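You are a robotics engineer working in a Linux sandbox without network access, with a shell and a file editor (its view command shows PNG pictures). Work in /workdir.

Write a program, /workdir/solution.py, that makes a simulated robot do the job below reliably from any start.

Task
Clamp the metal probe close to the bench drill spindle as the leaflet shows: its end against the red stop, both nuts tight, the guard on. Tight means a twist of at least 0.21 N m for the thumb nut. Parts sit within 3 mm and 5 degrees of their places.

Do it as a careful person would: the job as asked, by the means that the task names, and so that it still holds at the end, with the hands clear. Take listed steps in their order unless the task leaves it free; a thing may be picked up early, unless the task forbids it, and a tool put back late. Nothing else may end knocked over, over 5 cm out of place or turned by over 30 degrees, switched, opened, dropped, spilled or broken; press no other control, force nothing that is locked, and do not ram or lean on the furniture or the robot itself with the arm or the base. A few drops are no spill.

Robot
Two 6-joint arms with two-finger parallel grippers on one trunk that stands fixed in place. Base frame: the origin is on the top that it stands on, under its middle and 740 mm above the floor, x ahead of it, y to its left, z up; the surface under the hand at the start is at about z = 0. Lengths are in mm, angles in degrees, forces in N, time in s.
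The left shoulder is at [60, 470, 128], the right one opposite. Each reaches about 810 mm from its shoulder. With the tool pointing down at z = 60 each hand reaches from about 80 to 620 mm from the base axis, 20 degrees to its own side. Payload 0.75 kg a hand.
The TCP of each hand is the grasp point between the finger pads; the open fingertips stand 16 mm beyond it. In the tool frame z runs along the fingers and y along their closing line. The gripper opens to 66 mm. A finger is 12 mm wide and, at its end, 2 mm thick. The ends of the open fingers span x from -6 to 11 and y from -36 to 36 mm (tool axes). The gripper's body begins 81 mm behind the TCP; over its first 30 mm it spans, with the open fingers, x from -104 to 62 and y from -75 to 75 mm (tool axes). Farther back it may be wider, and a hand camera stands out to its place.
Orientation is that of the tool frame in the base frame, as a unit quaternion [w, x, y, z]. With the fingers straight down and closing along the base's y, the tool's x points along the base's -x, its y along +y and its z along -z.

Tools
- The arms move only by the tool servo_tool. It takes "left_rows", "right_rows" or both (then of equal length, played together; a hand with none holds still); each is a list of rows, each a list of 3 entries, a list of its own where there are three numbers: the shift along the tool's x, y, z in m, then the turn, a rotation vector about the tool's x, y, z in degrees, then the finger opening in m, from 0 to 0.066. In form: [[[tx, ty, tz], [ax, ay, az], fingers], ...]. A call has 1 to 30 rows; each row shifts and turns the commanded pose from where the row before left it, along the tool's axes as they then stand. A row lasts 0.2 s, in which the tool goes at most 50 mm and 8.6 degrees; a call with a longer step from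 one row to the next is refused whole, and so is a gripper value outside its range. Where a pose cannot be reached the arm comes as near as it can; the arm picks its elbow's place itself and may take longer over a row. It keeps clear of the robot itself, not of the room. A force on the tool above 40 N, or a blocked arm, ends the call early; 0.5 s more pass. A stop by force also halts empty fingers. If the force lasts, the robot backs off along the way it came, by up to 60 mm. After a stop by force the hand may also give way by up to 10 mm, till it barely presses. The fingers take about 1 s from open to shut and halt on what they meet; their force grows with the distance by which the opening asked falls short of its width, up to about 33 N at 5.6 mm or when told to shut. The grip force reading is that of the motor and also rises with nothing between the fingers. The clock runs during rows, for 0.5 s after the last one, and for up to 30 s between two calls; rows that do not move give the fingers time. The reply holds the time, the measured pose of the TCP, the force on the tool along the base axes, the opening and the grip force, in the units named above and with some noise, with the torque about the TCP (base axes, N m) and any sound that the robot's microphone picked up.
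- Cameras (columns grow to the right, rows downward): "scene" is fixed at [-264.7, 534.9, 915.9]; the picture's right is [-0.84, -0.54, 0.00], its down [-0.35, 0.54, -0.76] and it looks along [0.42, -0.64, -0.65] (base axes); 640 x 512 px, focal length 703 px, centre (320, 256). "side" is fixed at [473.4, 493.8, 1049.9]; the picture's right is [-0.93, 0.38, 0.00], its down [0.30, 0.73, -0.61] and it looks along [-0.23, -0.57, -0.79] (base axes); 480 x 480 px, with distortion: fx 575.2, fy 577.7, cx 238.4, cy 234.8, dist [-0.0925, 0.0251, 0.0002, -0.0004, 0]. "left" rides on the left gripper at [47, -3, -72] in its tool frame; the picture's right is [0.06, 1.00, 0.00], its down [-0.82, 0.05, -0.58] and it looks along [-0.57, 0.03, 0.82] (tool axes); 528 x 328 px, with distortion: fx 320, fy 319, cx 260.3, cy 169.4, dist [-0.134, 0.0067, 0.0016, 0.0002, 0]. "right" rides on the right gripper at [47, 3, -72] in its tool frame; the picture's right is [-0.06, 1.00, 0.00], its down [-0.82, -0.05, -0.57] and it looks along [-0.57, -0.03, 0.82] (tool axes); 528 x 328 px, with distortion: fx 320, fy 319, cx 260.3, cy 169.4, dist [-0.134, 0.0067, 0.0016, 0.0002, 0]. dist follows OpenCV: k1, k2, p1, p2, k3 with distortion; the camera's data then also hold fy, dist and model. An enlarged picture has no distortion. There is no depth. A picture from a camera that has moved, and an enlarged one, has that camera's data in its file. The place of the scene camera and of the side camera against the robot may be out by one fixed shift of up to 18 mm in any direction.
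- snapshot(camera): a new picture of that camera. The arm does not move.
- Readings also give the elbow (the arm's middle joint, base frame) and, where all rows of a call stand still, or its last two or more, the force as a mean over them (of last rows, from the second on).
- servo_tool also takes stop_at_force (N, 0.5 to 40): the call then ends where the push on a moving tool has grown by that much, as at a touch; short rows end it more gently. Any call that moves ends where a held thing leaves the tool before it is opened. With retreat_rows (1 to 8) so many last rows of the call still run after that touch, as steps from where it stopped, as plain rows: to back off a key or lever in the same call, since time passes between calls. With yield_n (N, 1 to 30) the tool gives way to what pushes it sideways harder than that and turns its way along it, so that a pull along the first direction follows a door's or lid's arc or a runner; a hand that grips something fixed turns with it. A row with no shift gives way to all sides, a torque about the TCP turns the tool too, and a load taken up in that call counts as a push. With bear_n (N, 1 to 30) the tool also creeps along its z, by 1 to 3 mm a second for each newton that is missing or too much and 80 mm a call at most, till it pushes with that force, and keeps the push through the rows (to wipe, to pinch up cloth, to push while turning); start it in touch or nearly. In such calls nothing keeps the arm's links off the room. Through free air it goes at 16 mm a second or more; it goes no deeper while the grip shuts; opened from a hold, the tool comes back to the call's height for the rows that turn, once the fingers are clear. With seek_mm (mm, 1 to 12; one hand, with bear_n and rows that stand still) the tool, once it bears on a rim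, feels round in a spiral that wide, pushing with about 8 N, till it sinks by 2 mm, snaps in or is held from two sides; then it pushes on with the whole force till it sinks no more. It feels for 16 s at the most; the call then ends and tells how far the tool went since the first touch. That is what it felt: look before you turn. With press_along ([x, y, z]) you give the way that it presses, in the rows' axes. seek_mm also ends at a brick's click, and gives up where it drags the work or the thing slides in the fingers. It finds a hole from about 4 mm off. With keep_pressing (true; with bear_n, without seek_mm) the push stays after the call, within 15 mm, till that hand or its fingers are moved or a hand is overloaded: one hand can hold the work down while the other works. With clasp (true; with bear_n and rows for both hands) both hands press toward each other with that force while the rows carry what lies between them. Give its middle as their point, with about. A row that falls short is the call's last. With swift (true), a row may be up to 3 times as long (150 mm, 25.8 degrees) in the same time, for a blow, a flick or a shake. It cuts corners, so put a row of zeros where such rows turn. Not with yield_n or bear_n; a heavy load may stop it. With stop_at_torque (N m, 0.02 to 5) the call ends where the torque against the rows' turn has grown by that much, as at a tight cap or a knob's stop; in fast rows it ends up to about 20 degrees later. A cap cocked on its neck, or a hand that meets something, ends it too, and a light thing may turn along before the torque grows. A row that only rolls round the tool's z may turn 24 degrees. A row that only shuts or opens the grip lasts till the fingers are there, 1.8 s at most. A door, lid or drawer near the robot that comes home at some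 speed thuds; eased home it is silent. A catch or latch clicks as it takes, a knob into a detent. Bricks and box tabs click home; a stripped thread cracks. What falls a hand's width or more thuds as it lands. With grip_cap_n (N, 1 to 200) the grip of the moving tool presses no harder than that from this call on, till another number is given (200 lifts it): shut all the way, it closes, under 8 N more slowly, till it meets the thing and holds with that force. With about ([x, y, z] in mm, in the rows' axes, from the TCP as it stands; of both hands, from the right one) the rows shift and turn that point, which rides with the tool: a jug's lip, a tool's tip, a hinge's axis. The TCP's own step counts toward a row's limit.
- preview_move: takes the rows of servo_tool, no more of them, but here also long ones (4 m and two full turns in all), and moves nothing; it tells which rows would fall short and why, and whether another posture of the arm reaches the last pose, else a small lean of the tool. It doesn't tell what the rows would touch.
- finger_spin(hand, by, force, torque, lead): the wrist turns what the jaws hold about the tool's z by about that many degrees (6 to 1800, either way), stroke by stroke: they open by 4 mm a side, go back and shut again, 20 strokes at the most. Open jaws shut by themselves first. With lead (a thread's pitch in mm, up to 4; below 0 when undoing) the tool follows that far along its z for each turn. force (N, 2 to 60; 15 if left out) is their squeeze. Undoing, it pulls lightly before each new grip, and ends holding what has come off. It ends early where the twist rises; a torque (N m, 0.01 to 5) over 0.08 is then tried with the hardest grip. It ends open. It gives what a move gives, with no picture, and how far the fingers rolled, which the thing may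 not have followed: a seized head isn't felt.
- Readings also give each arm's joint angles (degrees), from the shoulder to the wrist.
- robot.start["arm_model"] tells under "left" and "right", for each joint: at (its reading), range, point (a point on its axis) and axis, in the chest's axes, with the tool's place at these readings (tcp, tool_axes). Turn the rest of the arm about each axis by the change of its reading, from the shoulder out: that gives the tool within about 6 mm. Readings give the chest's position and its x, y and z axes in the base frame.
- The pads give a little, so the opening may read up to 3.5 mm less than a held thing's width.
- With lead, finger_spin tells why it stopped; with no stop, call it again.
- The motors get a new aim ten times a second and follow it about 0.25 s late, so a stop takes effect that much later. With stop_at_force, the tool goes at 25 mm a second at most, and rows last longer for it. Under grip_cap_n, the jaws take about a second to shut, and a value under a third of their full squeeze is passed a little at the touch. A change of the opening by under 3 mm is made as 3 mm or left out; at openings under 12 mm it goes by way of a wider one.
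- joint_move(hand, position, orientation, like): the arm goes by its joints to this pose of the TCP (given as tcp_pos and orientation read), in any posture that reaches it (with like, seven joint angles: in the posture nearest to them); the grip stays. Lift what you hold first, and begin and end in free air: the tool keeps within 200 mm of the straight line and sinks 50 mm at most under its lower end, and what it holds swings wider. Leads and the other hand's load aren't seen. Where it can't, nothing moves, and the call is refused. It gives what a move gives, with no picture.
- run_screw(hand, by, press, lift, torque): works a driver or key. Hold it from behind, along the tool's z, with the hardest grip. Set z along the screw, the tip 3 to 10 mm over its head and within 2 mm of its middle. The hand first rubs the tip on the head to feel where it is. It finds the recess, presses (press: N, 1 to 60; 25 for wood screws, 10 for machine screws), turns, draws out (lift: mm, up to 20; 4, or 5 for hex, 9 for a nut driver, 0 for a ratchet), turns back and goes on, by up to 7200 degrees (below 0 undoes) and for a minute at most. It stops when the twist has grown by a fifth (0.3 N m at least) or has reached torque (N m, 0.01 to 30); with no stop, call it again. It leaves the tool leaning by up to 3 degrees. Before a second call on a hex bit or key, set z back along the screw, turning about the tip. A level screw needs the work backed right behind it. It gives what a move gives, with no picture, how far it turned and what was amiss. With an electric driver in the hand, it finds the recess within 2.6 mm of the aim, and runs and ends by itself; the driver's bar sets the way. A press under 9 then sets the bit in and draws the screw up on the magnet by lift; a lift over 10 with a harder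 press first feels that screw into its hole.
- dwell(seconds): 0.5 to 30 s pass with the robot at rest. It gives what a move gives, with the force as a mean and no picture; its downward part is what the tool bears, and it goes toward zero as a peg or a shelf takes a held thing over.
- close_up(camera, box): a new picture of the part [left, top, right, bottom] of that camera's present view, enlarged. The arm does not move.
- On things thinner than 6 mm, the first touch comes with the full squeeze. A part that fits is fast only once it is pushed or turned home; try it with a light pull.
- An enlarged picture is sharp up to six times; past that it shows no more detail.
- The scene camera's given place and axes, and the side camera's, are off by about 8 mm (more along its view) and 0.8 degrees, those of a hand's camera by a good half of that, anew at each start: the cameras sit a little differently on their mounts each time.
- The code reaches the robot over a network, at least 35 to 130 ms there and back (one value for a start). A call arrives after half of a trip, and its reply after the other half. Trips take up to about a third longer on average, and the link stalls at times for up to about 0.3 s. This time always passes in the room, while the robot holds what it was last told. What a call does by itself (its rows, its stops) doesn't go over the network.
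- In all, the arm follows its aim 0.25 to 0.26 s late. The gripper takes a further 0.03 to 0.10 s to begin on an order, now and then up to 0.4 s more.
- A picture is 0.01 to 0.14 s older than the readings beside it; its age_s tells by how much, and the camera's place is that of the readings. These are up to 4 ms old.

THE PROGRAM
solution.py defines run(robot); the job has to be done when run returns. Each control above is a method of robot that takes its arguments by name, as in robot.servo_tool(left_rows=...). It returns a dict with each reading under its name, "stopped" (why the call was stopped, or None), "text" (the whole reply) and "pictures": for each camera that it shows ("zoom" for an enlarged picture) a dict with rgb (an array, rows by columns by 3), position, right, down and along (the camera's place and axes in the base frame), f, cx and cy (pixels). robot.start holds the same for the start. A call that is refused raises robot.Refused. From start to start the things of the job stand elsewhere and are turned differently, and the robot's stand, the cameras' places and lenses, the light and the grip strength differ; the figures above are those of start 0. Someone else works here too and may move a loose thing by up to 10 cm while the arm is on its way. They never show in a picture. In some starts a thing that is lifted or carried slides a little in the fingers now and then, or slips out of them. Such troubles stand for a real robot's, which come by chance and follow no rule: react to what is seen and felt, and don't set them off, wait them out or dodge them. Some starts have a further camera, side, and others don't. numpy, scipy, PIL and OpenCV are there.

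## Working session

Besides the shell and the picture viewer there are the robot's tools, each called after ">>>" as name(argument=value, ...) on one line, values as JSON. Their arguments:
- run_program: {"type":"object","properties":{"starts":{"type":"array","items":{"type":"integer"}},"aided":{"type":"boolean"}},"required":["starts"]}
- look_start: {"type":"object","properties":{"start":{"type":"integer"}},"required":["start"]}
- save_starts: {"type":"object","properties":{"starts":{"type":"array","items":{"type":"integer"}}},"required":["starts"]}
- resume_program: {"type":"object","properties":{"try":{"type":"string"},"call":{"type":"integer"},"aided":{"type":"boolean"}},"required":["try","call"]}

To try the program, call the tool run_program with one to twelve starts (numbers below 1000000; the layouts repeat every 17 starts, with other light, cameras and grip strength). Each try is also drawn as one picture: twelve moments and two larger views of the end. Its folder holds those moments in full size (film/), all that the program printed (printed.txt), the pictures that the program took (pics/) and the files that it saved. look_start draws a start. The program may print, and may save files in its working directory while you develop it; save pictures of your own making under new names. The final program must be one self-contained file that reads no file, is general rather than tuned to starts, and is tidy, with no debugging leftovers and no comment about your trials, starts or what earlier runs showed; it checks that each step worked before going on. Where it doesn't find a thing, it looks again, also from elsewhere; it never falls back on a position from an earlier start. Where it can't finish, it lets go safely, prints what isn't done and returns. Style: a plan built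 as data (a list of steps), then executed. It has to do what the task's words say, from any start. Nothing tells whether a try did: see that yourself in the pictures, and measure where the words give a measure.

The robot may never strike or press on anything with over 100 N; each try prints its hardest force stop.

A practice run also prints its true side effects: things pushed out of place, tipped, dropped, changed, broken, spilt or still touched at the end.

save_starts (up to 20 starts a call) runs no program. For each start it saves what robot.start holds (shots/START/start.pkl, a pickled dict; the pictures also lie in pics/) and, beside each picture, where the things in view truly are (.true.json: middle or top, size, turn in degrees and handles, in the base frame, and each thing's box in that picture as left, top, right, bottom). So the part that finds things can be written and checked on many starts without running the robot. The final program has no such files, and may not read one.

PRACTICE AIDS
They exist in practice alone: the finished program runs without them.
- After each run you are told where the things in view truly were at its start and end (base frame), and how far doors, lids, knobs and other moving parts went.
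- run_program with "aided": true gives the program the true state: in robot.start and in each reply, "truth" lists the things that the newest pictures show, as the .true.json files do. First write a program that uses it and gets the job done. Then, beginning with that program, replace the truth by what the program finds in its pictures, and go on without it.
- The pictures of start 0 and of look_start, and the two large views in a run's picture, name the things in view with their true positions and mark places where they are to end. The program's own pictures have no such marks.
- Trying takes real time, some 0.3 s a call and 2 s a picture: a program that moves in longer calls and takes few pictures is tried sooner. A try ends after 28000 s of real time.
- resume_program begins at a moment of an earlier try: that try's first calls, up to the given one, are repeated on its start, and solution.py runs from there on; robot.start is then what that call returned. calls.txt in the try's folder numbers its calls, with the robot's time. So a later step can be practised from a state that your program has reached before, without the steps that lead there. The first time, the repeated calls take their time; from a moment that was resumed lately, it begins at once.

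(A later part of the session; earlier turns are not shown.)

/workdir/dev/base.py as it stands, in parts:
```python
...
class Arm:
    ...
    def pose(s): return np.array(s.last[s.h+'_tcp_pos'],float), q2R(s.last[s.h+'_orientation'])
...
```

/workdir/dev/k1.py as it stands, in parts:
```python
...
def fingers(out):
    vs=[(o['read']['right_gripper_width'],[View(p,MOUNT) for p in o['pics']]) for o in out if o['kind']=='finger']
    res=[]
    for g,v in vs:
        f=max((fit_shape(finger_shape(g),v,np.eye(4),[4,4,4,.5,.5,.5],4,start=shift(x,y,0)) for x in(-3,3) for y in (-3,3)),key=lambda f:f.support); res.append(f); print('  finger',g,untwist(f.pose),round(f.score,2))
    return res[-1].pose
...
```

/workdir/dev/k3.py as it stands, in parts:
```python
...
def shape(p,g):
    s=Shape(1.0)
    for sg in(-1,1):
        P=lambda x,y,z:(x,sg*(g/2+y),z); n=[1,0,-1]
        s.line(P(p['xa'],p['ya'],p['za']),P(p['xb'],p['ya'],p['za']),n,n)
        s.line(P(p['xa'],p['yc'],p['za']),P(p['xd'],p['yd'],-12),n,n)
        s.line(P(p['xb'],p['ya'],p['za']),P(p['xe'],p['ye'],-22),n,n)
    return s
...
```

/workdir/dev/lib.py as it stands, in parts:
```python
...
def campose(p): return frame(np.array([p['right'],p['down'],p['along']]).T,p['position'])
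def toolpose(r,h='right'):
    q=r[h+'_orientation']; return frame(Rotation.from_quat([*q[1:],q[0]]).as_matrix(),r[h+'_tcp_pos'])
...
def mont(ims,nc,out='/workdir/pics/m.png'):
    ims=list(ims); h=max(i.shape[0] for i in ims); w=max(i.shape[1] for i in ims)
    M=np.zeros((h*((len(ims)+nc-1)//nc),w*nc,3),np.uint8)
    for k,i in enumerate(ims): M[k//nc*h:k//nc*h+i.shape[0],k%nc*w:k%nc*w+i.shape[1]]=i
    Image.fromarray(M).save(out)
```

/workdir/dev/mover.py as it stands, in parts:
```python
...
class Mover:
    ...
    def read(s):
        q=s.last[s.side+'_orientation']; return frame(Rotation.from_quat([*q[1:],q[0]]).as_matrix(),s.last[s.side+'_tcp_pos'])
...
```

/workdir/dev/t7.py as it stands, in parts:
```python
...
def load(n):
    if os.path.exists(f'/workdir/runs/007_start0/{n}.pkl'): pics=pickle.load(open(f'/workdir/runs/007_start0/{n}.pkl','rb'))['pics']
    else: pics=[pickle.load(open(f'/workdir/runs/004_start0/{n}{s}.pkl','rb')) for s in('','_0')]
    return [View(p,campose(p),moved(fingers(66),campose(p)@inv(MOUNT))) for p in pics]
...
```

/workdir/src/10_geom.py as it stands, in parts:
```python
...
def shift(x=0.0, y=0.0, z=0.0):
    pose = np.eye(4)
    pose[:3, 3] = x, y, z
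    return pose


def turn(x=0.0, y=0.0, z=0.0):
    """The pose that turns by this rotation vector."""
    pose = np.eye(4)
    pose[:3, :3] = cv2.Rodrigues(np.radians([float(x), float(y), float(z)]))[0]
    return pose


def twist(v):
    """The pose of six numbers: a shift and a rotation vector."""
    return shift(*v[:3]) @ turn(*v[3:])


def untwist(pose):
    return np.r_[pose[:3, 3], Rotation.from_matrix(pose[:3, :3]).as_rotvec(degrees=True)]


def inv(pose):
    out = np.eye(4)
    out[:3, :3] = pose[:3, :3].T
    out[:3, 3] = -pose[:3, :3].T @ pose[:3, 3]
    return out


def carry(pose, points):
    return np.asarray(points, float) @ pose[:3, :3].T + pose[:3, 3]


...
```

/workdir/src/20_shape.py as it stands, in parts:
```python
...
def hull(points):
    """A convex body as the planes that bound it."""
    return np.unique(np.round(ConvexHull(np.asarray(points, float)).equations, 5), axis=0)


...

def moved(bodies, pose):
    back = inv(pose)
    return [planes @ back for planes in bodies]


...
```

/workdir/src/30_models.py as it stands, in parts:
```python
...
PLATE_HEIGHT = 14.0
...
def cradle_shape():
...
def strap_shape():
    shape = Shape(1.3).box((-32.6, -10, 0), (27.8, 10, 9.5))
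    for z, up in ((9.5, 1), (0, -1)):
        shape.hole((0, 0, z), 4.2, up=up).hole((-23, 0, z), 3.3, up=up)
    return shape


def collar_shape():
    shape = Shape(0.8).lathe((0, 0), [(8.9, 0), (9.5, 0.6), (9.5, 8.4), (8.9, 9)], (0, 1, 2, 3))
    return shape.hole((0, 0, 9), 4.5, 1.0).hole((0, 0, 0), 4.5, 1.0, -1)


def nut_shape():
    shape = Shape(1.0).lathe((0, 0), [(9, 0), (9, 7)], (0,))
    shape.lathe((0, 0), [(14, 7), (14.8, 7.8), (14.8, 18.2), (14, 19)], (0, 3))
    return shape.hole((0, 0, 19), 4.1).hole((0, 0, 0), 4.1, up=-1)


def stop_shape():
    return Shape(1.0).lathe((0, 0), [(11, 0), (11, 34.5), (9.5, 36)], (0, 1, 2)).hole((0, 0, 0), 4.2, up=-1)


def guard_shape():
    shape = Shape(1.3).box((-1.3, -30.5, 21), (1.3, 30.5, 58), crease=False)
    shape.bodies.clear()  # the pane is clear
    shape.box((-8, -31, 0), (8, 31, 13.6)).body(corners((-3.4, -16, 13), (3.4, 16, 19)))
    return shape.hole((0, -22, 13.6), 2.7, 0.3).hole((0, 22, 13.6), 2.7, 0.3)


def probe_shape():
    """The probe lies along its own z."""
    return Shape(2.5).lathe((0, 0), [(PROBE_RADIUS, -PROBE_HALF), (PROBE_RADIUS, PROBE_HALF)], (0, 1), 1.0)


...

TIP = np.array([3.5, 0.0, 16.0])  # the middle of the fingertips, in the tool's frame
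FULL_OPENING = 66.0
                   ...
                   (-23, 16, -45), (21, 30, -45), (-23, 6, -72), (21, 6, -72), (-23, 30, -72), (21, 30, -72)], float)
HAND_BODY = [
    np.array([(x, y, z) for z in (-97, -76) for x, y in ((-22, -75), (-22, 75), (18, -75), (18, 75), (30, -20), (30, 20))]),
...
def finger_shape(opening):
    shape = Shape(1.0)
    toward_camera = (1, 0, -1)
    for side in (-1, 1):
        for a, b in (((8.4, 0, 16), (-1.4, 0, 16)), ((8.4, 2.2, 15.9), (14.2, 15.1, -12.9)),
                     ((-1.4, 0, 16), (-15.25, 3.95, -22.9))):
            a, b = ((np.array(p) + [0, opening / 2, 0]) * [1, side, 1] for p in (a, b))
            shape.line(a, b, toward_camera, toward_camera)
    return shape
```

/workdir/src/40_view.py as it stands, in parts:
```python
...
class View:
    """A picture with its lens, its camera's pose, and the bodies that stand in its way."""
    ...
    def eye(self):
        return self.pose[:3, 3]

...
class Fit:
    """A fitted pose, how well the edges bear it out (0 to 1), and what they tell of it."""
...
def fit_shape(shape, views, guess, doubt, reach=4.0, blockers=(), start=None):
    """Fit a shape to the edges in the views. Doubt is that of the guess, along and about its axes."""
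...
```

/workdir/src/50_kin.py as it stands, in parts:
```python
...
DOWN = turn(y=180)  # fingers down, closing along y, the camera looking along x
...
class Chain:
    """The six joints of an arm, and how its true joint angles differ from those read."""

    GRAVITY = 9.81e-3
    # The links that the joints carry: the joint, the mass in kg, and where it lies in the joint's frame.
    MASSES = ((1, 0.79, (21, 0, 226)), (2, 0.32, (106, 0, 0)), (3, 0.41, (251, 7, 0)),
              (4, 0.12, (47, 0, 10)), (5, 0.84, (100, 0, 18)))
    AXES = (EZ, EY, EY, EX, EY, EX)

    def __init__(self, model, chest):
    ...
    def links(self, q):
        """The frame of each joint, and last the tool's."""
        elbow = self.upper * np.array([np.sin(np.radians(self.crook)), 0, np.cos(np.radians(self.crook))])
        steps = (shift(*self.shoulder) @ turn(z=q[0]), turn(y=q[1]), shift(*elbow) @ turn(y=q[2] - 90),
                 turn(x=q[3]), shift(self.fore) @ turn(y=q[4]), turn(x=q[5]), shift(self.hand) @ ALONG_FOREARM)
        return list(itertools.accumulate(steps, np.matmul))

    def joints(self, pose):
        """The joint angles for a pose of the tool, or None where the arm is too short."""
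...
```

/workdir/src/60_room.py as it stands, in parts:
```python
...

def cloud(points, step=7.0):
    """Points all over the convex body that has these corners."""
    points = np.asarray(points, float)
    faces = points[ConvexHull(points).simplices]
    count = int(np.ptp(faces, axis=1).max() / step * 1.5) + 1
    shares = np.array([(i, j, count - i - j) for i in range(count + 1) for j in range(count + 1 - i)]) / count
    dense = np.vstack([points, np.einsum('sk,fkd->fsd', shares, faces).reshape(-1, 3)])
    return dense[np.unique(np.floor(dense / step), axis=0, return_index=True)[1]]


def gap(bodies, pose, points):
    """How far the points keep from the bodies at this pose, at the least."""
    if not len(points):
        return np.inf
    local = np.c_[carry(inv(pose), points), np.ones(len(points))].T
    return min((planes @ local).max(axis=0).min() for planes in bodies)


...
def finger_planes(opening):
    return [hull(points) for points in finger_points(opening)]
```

```bash
cd /workdir; head -36 runs/009_start1/printed.txt
```

```text
dwell t 10.5 pos [ 0.3  0.  -1.3] lagq [ 0.14 -0.22  0.6   0.15  0.14 -0.01] F [-0.5, 2.1, 4.4] M [-0.19, 0.16, -0.16]
     cam [-0.02  0.58 -1.21] [57.6, -20.6, 0.0, 133.9, -35.4, 52.8, -103.8]
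dwell t 11.7 pos [ 0.3 -0.2 -1.6] lagq [ 0.17 -0.22  0.53  0.18  0.2  -0.03] F [0.0, 0.9, 3.6] M [-0.13, 0.15, -0.15]
     cam [-0.04  0.44 -1.42] [57.6, -20.6, 0.0, 133.9, -35.5, 52.8, -103.8]
dwell t 12.9 pos [ 0.2 -0.3 -1.8] lagq [ 0.09 -0.29  0.55  0.26  0.07 -0.24] F [-0.1, 0.7, 3.5] M [-0.18, 0.11, -0.16]
     cam [-0.07  0.3  -1.72] [57.6, -20.6, 0.0, 134.0, -35.5, 52.8, -103.8]
dwell t 14.2 pos [ 0.2 -0.4 -1.8] lagq [ 0.1  -0.27  0.54  0.25  0.07 -0.23] F [0.0, 0.8, 2.8] M [-0.12, 0.15, -0.11]
     cam [-0.39  0.04 -2.12] [57.6, -20.6, 0.0, 134.0, -35.5, 52.8, -103.8]
dwell t 15.4 pos [ 0.1 -0.5 -2. ] lagq [ 0.18 -0.26  0.53  0.09  0.12  0.04] F [-0.5, 1.4, 3.3] M [-0.14, 0.14, -0.13]
     cam [-0.41 -0.09 -2.32] [57.6, -20.5, 0.0, 134.0, -35.5, 52.8, -103.8]
dwell t 16.6 pos [ 0.1 -0.6 -2.2] lagq [ 0.14 -0.33  0.54  0.16  0.03 -0.02] F [-0.6, 0.1, 2.8] M [-0.12, 0.11, -0.11]
     cam [-0.43 -0.22 -2.42] [57.5, -20.5, 0.0, 134.1, -35.5, 52.8, -103.8]
dwell t 17.9 pos [ 0.1 -0.7 -2.3] lagq [ 0.16 -0.32  0.51  0.16  0.06 -0.02] F [-0.5, 1.1, 3.1] M [-0.1, 0.14, -0.12]
     cam [-0.44 -0.25 -2.62] [57.5, -20.5, 0.0, 134.1, -35.5, 52.7, -103.8]
dwell t 19.1 pos [ 0.  -0.7 -2.5] lagq [ 0.13 -0.32  0.48  0.19  0.08 -0.07] F [-0.5, 0.5, 1.5] M [-0.12, 0.09, -0.09]
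     cam [-0.57 -0.5  -2.62] [57.5, -20.5, 0.0, 134.1, -35.5, 52.7, -103.8]
(1, 0, 0) t 20.0 pos [ 0.5 -1.5 -2.8] lagq [ 0.1  -0.2   0.31  0.23  0.03 -0.36] F [-1.7, -1.9, 1.4] M [-0.16, 0.05, -0.17]
(1, 0, 0) t 20.9 pos [ 1.2 -2.4 -3.2] lagq [ 0.11 -0.11  0.16  0.29 -0.01 -0.39] F [-1.9, -0.1, 2.0] M [-0.24, 0.09, -0.2]
(1, 0, 0) t 21.7 pos [ 1.2 -2.3 -3.6] lagq [-0.12 -0.05  0.03  0.36 -0.08 -0.66] F [-1.8, -1.4, 1.1] M [-0.19, 0.06, -0.21]
(1, 0, 0) t 22.5 pos [ 1.3 -2.3 -3.5] lagq [-0.35  0.01 -0.    0.41 -0.3  -0.72] F [-1.3, -2.0, -0.2] M [-0.11, 0.01, -0.05]
(-1, 0, 0) t 23.4 pos [ 1.3 -2.2 -3.5] lagq [-0.09 -0.05  0.05  0.34 -0.05 -0.51] F [-2.4, -2.4, 0.2] M [-0.1, 0.0, -0.04]
(-1, 0, 0) t 24.2 pos [ 0.7 -1.3 -3. ] lagq [-0.12 -0.19  0.26  0.3  -0.09 -0.35] F [1.6, -0.6, -1.0] M [0.18, -0.07, 0.17]
(-1, 0, 0) t 25.0 pos [ 0.7 -1.4 -3. ] lagq [ 0.11 -0.28  0.34  0.26  0.04 -0.15] F [2.5, 1.3, -0.3] M [0.23, -0.06, 0.13]
(-1, 0, 0) t 25.8 pos [-0.1 -1.  -3.4] lagq [ 0.1  -0.41  0.36  0.31  0.12 -0.24] F [4.0, 4.6, 0.8] M [0.21, -0.04, 0.13]
(-1, 0, 0) t 26.6 pos [-1.  -0.4 -3.4] lagq [ 0.13 -0.54  0.53  0.12  0.08 -0.08] F [3.9, 4.9, 0.1] M [0.25, -0.01, 0.19]
(-1, 0, 0) t 27.5 pos [-1.2 -0.5 -3.5] lagq [ 0.32 -0.62  0.57  0.11  0.21  0.07] F [3.6, 4.5, -0.5] M [0.27, -0.03, 0.14]
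(0, 1, 0) t 28.3 pos [-1.2 -0.6 -3.5] lagq [ 0.47 -0.43  0.41  0.07  0.26  0.24] F [3.1, 4.0, -0.4] M [0.21, -0.03, 0.15]
(0, 1, 0) t 29.1 pos [-2.8  0.4 -3.5] lagq [ 0.16 -0.21  0.23  0.08  0.13 -0.15] F [2.7, 2.6, -0.3] M [0.28, 0.01, 0.13]
(0, 1, 0) t 29.9 pos [-2.9  0.5 -3.5] lagq [ 0.26 -0.04  0.1   0.05  0.16 -0.04] F [2.0, -1.5, -0.8] M [0.25, 0.04, 0.1]
(0, 1, 0) t 30.7 pos [-3.   0.6 -3.6] lagq [ 0.36  0.12 -0.06  0.03  0.21  0.06] F [-2.4, -4.2, 0.1] M [0.23, 0.03, 0.15]
(0, -1, 0) t 31.6 pos [-3.   0.7 -3.6] lagq [ 0.21 -0.07  0.1   0.07  0.16 -0.1 ] F [-0.4, -1.4, 0.0] M [0.08, 0.08, 0.0]
(0, -1, 0) t 32.4 pos [-3.   0.6 -3.6] lagq [ 0.09 -0.23  0.23  0.1   0.12 -0.23] F [1.4, 2.1, 0.5] M [0.12, 0.01, 0.02]
(0, -1, 0) t 33.2 pos [-3.   0.5 -3.7] lagq [-0.03 -0.4   0.34  0.14  0.1  -0.38] F [2.4, 4.6, 0.5] M [0.15, 0.01, 0.06]
(0, -1, 0) t 34.0 pos [-2.5 -0.5 -4.2] lagq [-0.04 -0.65  0.45  0.28 -0.03 -0.59] F [3.6, 6.6, 0.6] M [-0.01, 0.03, -0.04]
(0, -1, 0) t 34.8 pos [-3.  -1.2 -3.9] lagq [-0.19 -0.62  0.48  0.27 -0.17 -0.69] F [3.8, 7.6, 1.4] M [0.0, 0.03, -0.04]
(0, -1, 0) t 35.7 pos [-2.4 -2.8 -4.1] lagq [ 0.03 -0.58  0.41  0.25  0.02 -0.39] F [4.2, 7.4, 0.7] M [-0.17, 0.02, -0.11]
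```

```bash
cd /workdir; cat > dev/k4.py <<'E'
exec(open('/workdir/dev/lib.py').read())
MOUNT=twist([47.5,2.8,-71.5,-26.85,-28.5,90.2])
for run in sys.argv[1:]:
    D=pickle.load(open(f'runs/{run}/data.pkl','rb')); ch=Chain(D['start']['arm_model']['right'],np.array(D['start']['chest position']))
    a=[];b=[];c=[];e=[]
    for o in D['out']:
        T=toolpose(o['read']); C=campose(o['pics'][0])@inv(MOUNT); q=np.array(o['read']['right_joint angles'])[[0,1,3,4,5,6]]
        a.append(untwist(inv(T)@C)); b.append(C[:3,3]-T[:3,3]); c.append(ch.joints(C)-q); e.append(ch.joints(T)-q)
    a,b,c,e=map(np.array,(a,b,c,e)); print(run,'tool',a.mean(0),a.std(0),'\n  base',b.mean(0),b.std(0),'\n  q cam',c.mean(0),c.std(0),'\n  q tcp',e.mean(0),e.std(0))
print(b[:12])
E
python3 dev/k4.py 008_start1 008_start2 008_start4
```

```text
008_start1 tool [-0.04  0.27 -0.04 -0.01 -0.07  0.02] [0.33 0.3  0.18 0.08 0.06 0.06] 
  base [-0.26  0.4   0.08] [0.14 0.17 0.17] 
  q cam [ 0.03 -0.06  0.06  0.05 -0.1   0.09] [0.07 0.03 0.04 0.09 0.06 0.1 ] 
  q tcp [-0.03 -0.02  0.02  0.   -0.03  0.02] [0.04 0.05 0.05 0.07 0.06 0.09]
008_start2 tool [-0.03 -0.16 -0.13  0.   -0.05 -0.01] [0.31 0.26 0.13 0.06 0.05 0.04] 
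  base [ 0.35 -0.21  0.1 ] [0.14 0.13 0.11] 
  q cam [-0.09 -0.01  0.01  0.01 -0.06 -0.05] [0.05 0.06 0.07 0.07 0.06 0.06] 
  q tcp [-0.02 -0.01  0.02  0.   -0.03  0.04] [0.05 0.05 0.06 0.08 0.06 0.07]
008_start4 tool [-0.27 -0.07 -0.05 -0.03 -0.06 -0.01] [0.24 0.3  0.21 0.06 0.06 0.05] 
  base [0.4  0.13 0.09] [0.14 0.16 0.19] 
  q cam [-0.06  0.04 -0.06  0.07 -0.06 -0.02] [0.06 0.05 0.05 0.06 0.07 0.07] 
  q tcp [ 0.01  0.02 -0.02 -0.   -0.01  0.07] [0.05 0.05 0.05 0.06 0.06 0.08]
[[ 0.49  0.19 -0.17]
 [ 0.53  0.3  -0.14]
 [ 0.42  0.34 -0.1 ]
 [ 0.39  0.12  0.21]
 [ 0.44  0.15 -0.07]
 [ 0.32 -0.05  0.19]
 [ 0.25  0.43 -0.09]
 [ 0.26  0.17  0.05]
 [ 0.14  0.2  -0.01]
 [ 0.51  0.01  0.09]
 [ 0.65  0.25 -0.19]
 [ 0.23  0.07 -0.05]]
```

```bash
cd /workdir; python3 - <<'E'
s=open('src/30_models.py').read()
a=s.index('TIP = np.array'); b=s.index('HAND_BODY = [')
s=s[:a]+'''TIP = np.array([3.3, 0.0, 17.2])  # the middle of the fingertips, in the tool's frame
FULL_OPENING = 66.0
FINGER = np.array([(-1.7, -0.1, 17.2), (8.3, -0.1, 17.2), (-1.7, 2, 17.2), (8.3, 2, 17.2), (-24, 6, -45), (21, 6, -45),
                   (-24, 16, -45), (21, 30, -45), (-24, 6, -72), (21, 6, -72), (-24, 30, -72), (21, 30, -72)])
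'''+s[b:]
a=s.index("        for a, b in (((8.4"); b=s.index("            a, b = ((np.array(p)")
s=s[:a]+'''        for a, b in (((8.3, -0.16, 17.3), (-1.65, -0.16, 17.3)), ((8.3, 1.5, 17.3), (14.15, 14.5, -12)),
                     ((-1.65, -0.16, 17.3), (-15.95, 3.85, -22))):
'''+s[b:]
open('src/30_models.py','w').write(s)
s=open('src/50_kin.py').read()
s=s.replace('"""The six joints of an arm, and how its true joint angles differ from those read."""','"""The six joints of an arm."""')
s=s.rstrip()+'''


class Calibration:
    """Where the hand and its camera truly are at given readings, learnt from views of the plate.

    The unknowns are each joint's offset and its flex under weight, the camera's seat, and the plate's place.
    """

    DOUBT = np.array([0.01, 0.6, 0.6, 3, 3, 3, 0.01, 0.05, 0.12, 0.5, 0.5, 0.5,
                      4, 4, 8, 0.4, 0.4, 0.4, 300, 300, 90])
    FLOOR = np.diag(np.array([0.2, 0.2, 0.3, 0.08, 0.08, 0.05]) ** 2)

    def __init__(self, chain, mount):
        self.chain, self.given_mount = chain, mount
        self.values = np.zeros(len(self.DOUBT))
        self.sights = []

    def unpack(self, values=None):
        values = self.values if values is None else values
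        return (values[:6], values[6:12], self.given_mount @ twist(values[12:18]),
                shift(*values[18:20], PLATE_HEIGHT) @ turn(z=values[20]))

    @property
    def mount(self):
        return self.unpack()[2]

    @property
    def plate(self):
        return self.unpack()[3]

    def error(self, q):
        """By how much the true joint angles exceed those read."""
        return self.values[:6] + self.values[6:12] * self.chain.torques(q)

    def true(self, q):
        return self.chain.links(q + self.error(q))[-1]

    def readings(self, pose):
        """The joint readings at which the tool truly has this pose."""
        q = self.chain.joints(pose)
        return q - self.error(q - self.values[:6])

    def add(self, q, camera, fit):
        """Take in a fit of the plate at the readings q, or without readings a fit of the fingers."""
        spread = np.linalg.inv(fit.information + 1e-4 * np.eye(6)) + self.FLOOR
        weight = np.linalg.inv(np.linalg.cholesky(spread))
        torques = None if q is None else self.chain.torques(q)
        self.sights.append((q, torques, inv(fit.pose) @ camera, weight))

    def misses(self, values):
        offsets, flex, mount, plate = self.unpack(values)
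        out = []
        for q, torques, seen, weight in self.sights:
            thing = np.eye(4) if q is None else inv(self.chain.links(q + offsets + flex * torques)[-1]) @ plate
            out.append(weight @ untwist(seen @ inv(mount) @ thing))
        return np.array(out)

    def solve(self, rounds=1):
        for _ in range(rounds):
            misses = self.misses(self.values)
            trust = 1 / np.sqrt(1 + (misses ** 2).sum(axis=1, keepdims=True) / 20)
            slope = np.stack([((self.misses(self.values + step) - misses) * trust).ravel() / 0.01
                              for step in 0.01 * np.eye(len(self.values))], axis=1)
            prior = np.diag(self.DOUBT ** -2.0)
            self.values -= np.linalg.solve(slope.T @ slope + prior,
                                           slope.T @ (misses * trust).ravel() + prior @ self.values)
'''
open('src/50_kin.py','w').write(s)
E
cat > src/35_kinds.py <<'E'
class Kind:
    """A kind of part: its looks, the ways in which it can lie, and the ways to hold it.

    The first rest is the one of the finished holder. A pinch is a point, the way along which the
    fingers close there, and the width between them.
    """

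    def __init__(self, name, shape, colour, rests, symmetries, pinches):
        self.name, self.shape, self.colour = name, shape, colour
        self.symmetries, self.pinches = symmetries, pinches
        self.rests = [shift(z=-carry(rest, shape.points)[:, 2].min()) @ rest for rest in rests]
        self.middle = (shape.points.min(axis=0) + shape.points.max(axis=0)) / 2
        self.size = np.ptp(shape.points, axis=0)
        self.planes = hull(shape.points)
        self.cloud = cloud(shape.points, 5.0)


UPRIGHT, OVERTURNED, ON_SIDE, ON_OTHER_SIDE = np.eye(4), turn(x=180), turn(x=90), turn(x=-90)
ROUND = [turn(z=angle) for angle in range(0, 360, 15)]

CRADLE = Kind('cradle', cradle_shape(), 'black', [UPRIGHT, OVERTURNED, ON_SIDE, ON_OTHER_SIDE], [UPRIGHT], [])
STRAP = Kind('strap', strap_shape(), 'grey', [UPRIGHT, OVERTURNED, ON_SIDE, ON_OTHER_SIDE], [UPRIGHT], [])
COLLAR = Kind('collar', collar_shape(), 'black', [UPRIGHT, ON_SIDE], ROUND, [])
NUT = Kind('thumb nut', nut_shape(), 'yellow', [UPRIGHT, OVERTURNED, ON_SIDE], ROUND, [])
STOP = Kind('end stop', stop_shape(), 'red', [UPRIGHT, OVERTURNED, ON_SIDE], ROUND, [])
GUARD = Kind('guard', guard_shape(), 'yellow', [UPRIGHT, turn(y=98)], [UPRIGHT, turn(z=180)], [])
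PROBE = Kind('probe', probe_shape(), 'grey', [ON_SIDE], [UPRIGHT, turn(y=180)], [])
PROBE.rests.insert(0, shift(z=24) @ PROBE.rests[0])  # on its wooden rest
KINDS = [CRADLE, STRAP, COLLAR, NUT, STOP, GUARD, PROBE]


E
python3 - <<'E'
s=open('/workdir/src/60_room.py').read()
a=s.index('def cloud('); b=s.index('def gap(')
cl=s[a:b]; open('/workdir/src/60_room.py','w').write(s[:a]+s[b:])
s=open('/workdir/src/20_shape.py').read()
s=s.replace('def moved(',cl+'def moved(')
open('/workdir/src/20_shape.py','w').write(s)
E
cat > dev/d1.py <<'E'
exec(open('/workdir/dev/lib.py').read())
MOUNT=twist([47.5,2.8,-71.5,-26.85,-28.5,90.2])
def load(run):
    D=pickle.load(open(f'/workdir/runs/{run}/data.pkl','rb')); K=pickle.load(open(f'/workdir/dev/k_{run}.pkl','rb')); out=D['out']
    ch=Chain(D['start']['arm_model']['right'],np.array(D['start']['chest position'])); cal=Calibration(ch,MOUNT)
    for o in out[:2]:
        vs=[View(p,MOUNT) for p in o['pics']]
        cal.add(None,MOUNT,fit_shape(finger_shape(o['read']['right_gripper_width']),vs,K['F'],[4,4,4,.5,.5,.5],2))
    cal.values[18:20]=330,-215
    return D,K,cal
def addplate(cal,r): cal.add(r['q'],np.eye(4),Fit(r['rel'],information=r['info']))
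def viewof(cal,p,g=66):
    T=cal.true(cal.chain.joints(campose(p)@inv(MOUNT))); return View(p,T@cal.mount,moved(finger_planes(g),T))
def truth(s):
    th={}
    for f in glob.glob(f'/workdir/shots/{s%17}/pics/*.true.json'):
        for t in json.load(open(f))['things']: th[(t['name'],tuple(t['centre']))]=t
    return list(th.values())
if __name__=='__main__':
  import time
  ims=[]
  for run in sys.argv[1:]:
    D,K,cal=load(run); R=[r for r in K['res'] if r['score']>.55]; test=[cal.chain.joints(shift(*p)@turn(z=a)@turn(y=33)@DOWN) for p,a in(((280,60,0),180),((150,-100,0),180),((400,-480,0),90),((180,-350,0),90),((310,-200,80),180))]
    hist=[]
    for i,r in enumerate(R):
        addplate(cal,r); t=time.time(); cal.solve(3 if i<3 else 1); t=time.time()-t
        hist.append([carry(inv(cal.plate)@cal.true(q),TIP) for q in test])
    print(run,t,cal.values,'\n',np.sqrt((cal.misses(cal.values)**2).mean(0)))
    for i in (2,5,9,15): print(i+1,(np.array(hist[i])-hist[-1]).round(1).tolist())
    pickle.dump(cal.values,open(f'/workdir/dev/cal_{run}.pkl','wb'))
    for k in (2,4,6):
        p=D['out'][k]['pics'][0]; v=viewof(cal,p); rgb=v.smooth+4; L=np.log(rgb)
        warm=L[...,0]-L[...,2]; red=L[...,0]-L[...,1]; br=L.mean(2); w=(warm>.55)&(warm<1.4)&(red>.18)&(rgb[...,0]>70)
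        w0,r0,b0=[np.median(a[w]) for a in(warm,red,br)]; print('   wood',w0,r0,np.exp(b0))
        f=np.stack([128+(red-r0)*300,128+(br-b0)*80,128-(warm-w0)*150],-1)
        ims.append(np.clip(f,0,255).astype(np.uint8)[::-1,::-1])
  mont(ims,3)
E
python3 dev/d1.py 008_start1 008_start2 008_start3 008_start4
```

```text
008_start1 0.09106636047363281 [   0.     -0.16    0.25    1.23   -1.77   -1.15    0.     -0.      0.02    0.21    0.17    0.03   -1.28   -3.79   -6.53    0.14    0.06   -0.13  329.6  -209.39    0.45] 
 [0.92 0.77 0.64 0.74 0.87 0.76]
3 [[0.4, 0.1, 1.7], [0.7, -0.2, 0.9], [1.7, 0.9, 0.8], [1.1, 0.7, 0.3], [0.8, -0.2, 0.6]]
6 [[0.2, 0.2, 0.4], [0.3, 0.2, 0.3], [0.3, 0.3, 0.3], [0.3, 0.3, 0.2], [0.2, 0.2, 0.2]]
10 [[0.1, 0.1, -0.0], [0.0, 0.2, -0.0], [0.0, 0.0, -0.0], [0.0, 0.2, -0.0], [0.0, 0.1, -0.0]]
16 [[0.2, 0.1, 0.1], [-0.0, 0.3, 0.0], [-0.1, -0.1, 0.0], [-0.0, 0.3, -0.0], [-0.0, 0.1, -0.0]]
   wood 0.7628591 0.26327896 96.62025
   wood 0.735836 0.25283766 101.34077
   wood 0.80096436 0.27072334 82.85799
008_start2 0.11004638671875 [   0.      0.05    0.05    3.55   -1.71    1.99    0.     -0.03   -0.01    0.06    0.06    0.13    3.      0.97    9.9     0.42    0.39    0.08  328.65 -204.06    0.98] 
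 [0.99 1.04 0.6  1.02 0.72 0.51]
3 [[1.1, -0.1, 0.0], [0.9, -0.1, -0.1], [-0.7, -0.7, -0.0], [-0.3, -0.8, 0.2], [0.6, -0.1, 0.0]]
6 [[0.1, -0.5, -0.0], [0.6, -1.2, 0.3], [0.3, 0.3, 0.3], [0.5, -1.2, 0.3], [0.2, -0.7, 0.2]]
10 [[0.4, -0.3, 0.4], [0.5, -0.7, 0.1], [-0.2, -0.3, 0.1], [-0.0, -1.0, -0.0], [0.3, -0.6, 0.0]]
16 [[-0.2, -0.1, 0.3], [-0.2, -0.1, 0.2], [0.1, 0.0, 0.2], [0.0, -0.1, 0.1], [-0.1, -0.1, 0.2]]
   wood 0.8285651 0.29044724 89.4827
   wood 0.8051095 0.2854967 96.33365
   wood 0.8583524 0.29769158 94.19658
008_start3 0.08609199523925781 [   0.     -0.41    0.18   -1.77   -2.34   -0.68    0.      0.02    0.1     0.45    0.12   -0.07   -4.94    4.19   -4.76   -0.12   -0.52   -0.14  335.43 -216.62   -0.53] 
 [1.1  1.07 0.89 1.53 1.65 0.99]
3 [[0.9, 0.2, 1.6], [0.5, 0.1, 0.1], [-0.5, -0.6, -0.0], [-0.5, -0.4, -0.2], [0.4, -0.2, -0.1]]
6 [[0.0, 0.2, 1.0], [-0.3, -0.1, -0.2], [-0.6, -0.7, -0.3], [-0.7, -0.7, -0.3], [-0.2, -0.0, -0.2]]
10 [[-0.4, -0.1, 0.2], [-0.1, -0.8, -0.3], [-0.1, -0.2, -0.3], [-0.2, -1.2, -0.2], [-0.1, -0.3, -0.3]]
16 [[-0.0, -0.0, 0.1], [0.0, -0.4, -0.2], [-0.4, -0.2, -0.2], [-0.3, -0.7, -0.1], [-0.0, -0.2, -0.2]]
   wood 0.7201781 0.25724602 101.714455
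   wood 0.69905996 0.24968338 108.884384
   wood 0.73617125 0.2619598 94.67576
008_start4 0.07785320281982422 [   0.     -0.04   -0.35   -3.26    0.15   -2.09    0.      0.03    0.07    0.65    0.39   -0.24   -2.26   -0.32    7.19   -0.     -0.01    0.15  331.52 -220.65   -1.01] 
 [0.94 0.82 0.63 0.69 0.79 0.45]
3 [[-0.8, 0.3, 2.9], [0.6, -1.3, 1.3], [0.9, 0.8, 1.3], [0.5, -1.8, 1.0], [0.4, -0.3, 0.5]]
6 [[-0.7, 0.1, 1.2], [-0.3, -0.6, 0.2], [-0.4, -0.3, 0.2], [-0.5, -1.4, 0.3], [-0.3, -0.1, -0.1]]
10 [[0.1, 0.2, 0.1], [0.0, 0.4, 0.2], [0.1, 0.2, 0.1], [0.2, 0.5, 0.1], [0.0, 0.2, 0.1]]
16 [[-0.3, 0.1, -0.3], [-0.3, 0.3, 0.0], [0.3, 0.2, 0.0], [0.2, 0.5, 0.0], [-0.1, 0.2, 0.1]]
   wood 0.7926252 0.28011417 104.846436
   wood 0.773628 0.27418613 105.14102
   wood 0.8181684 0.28608465 90.451836
```

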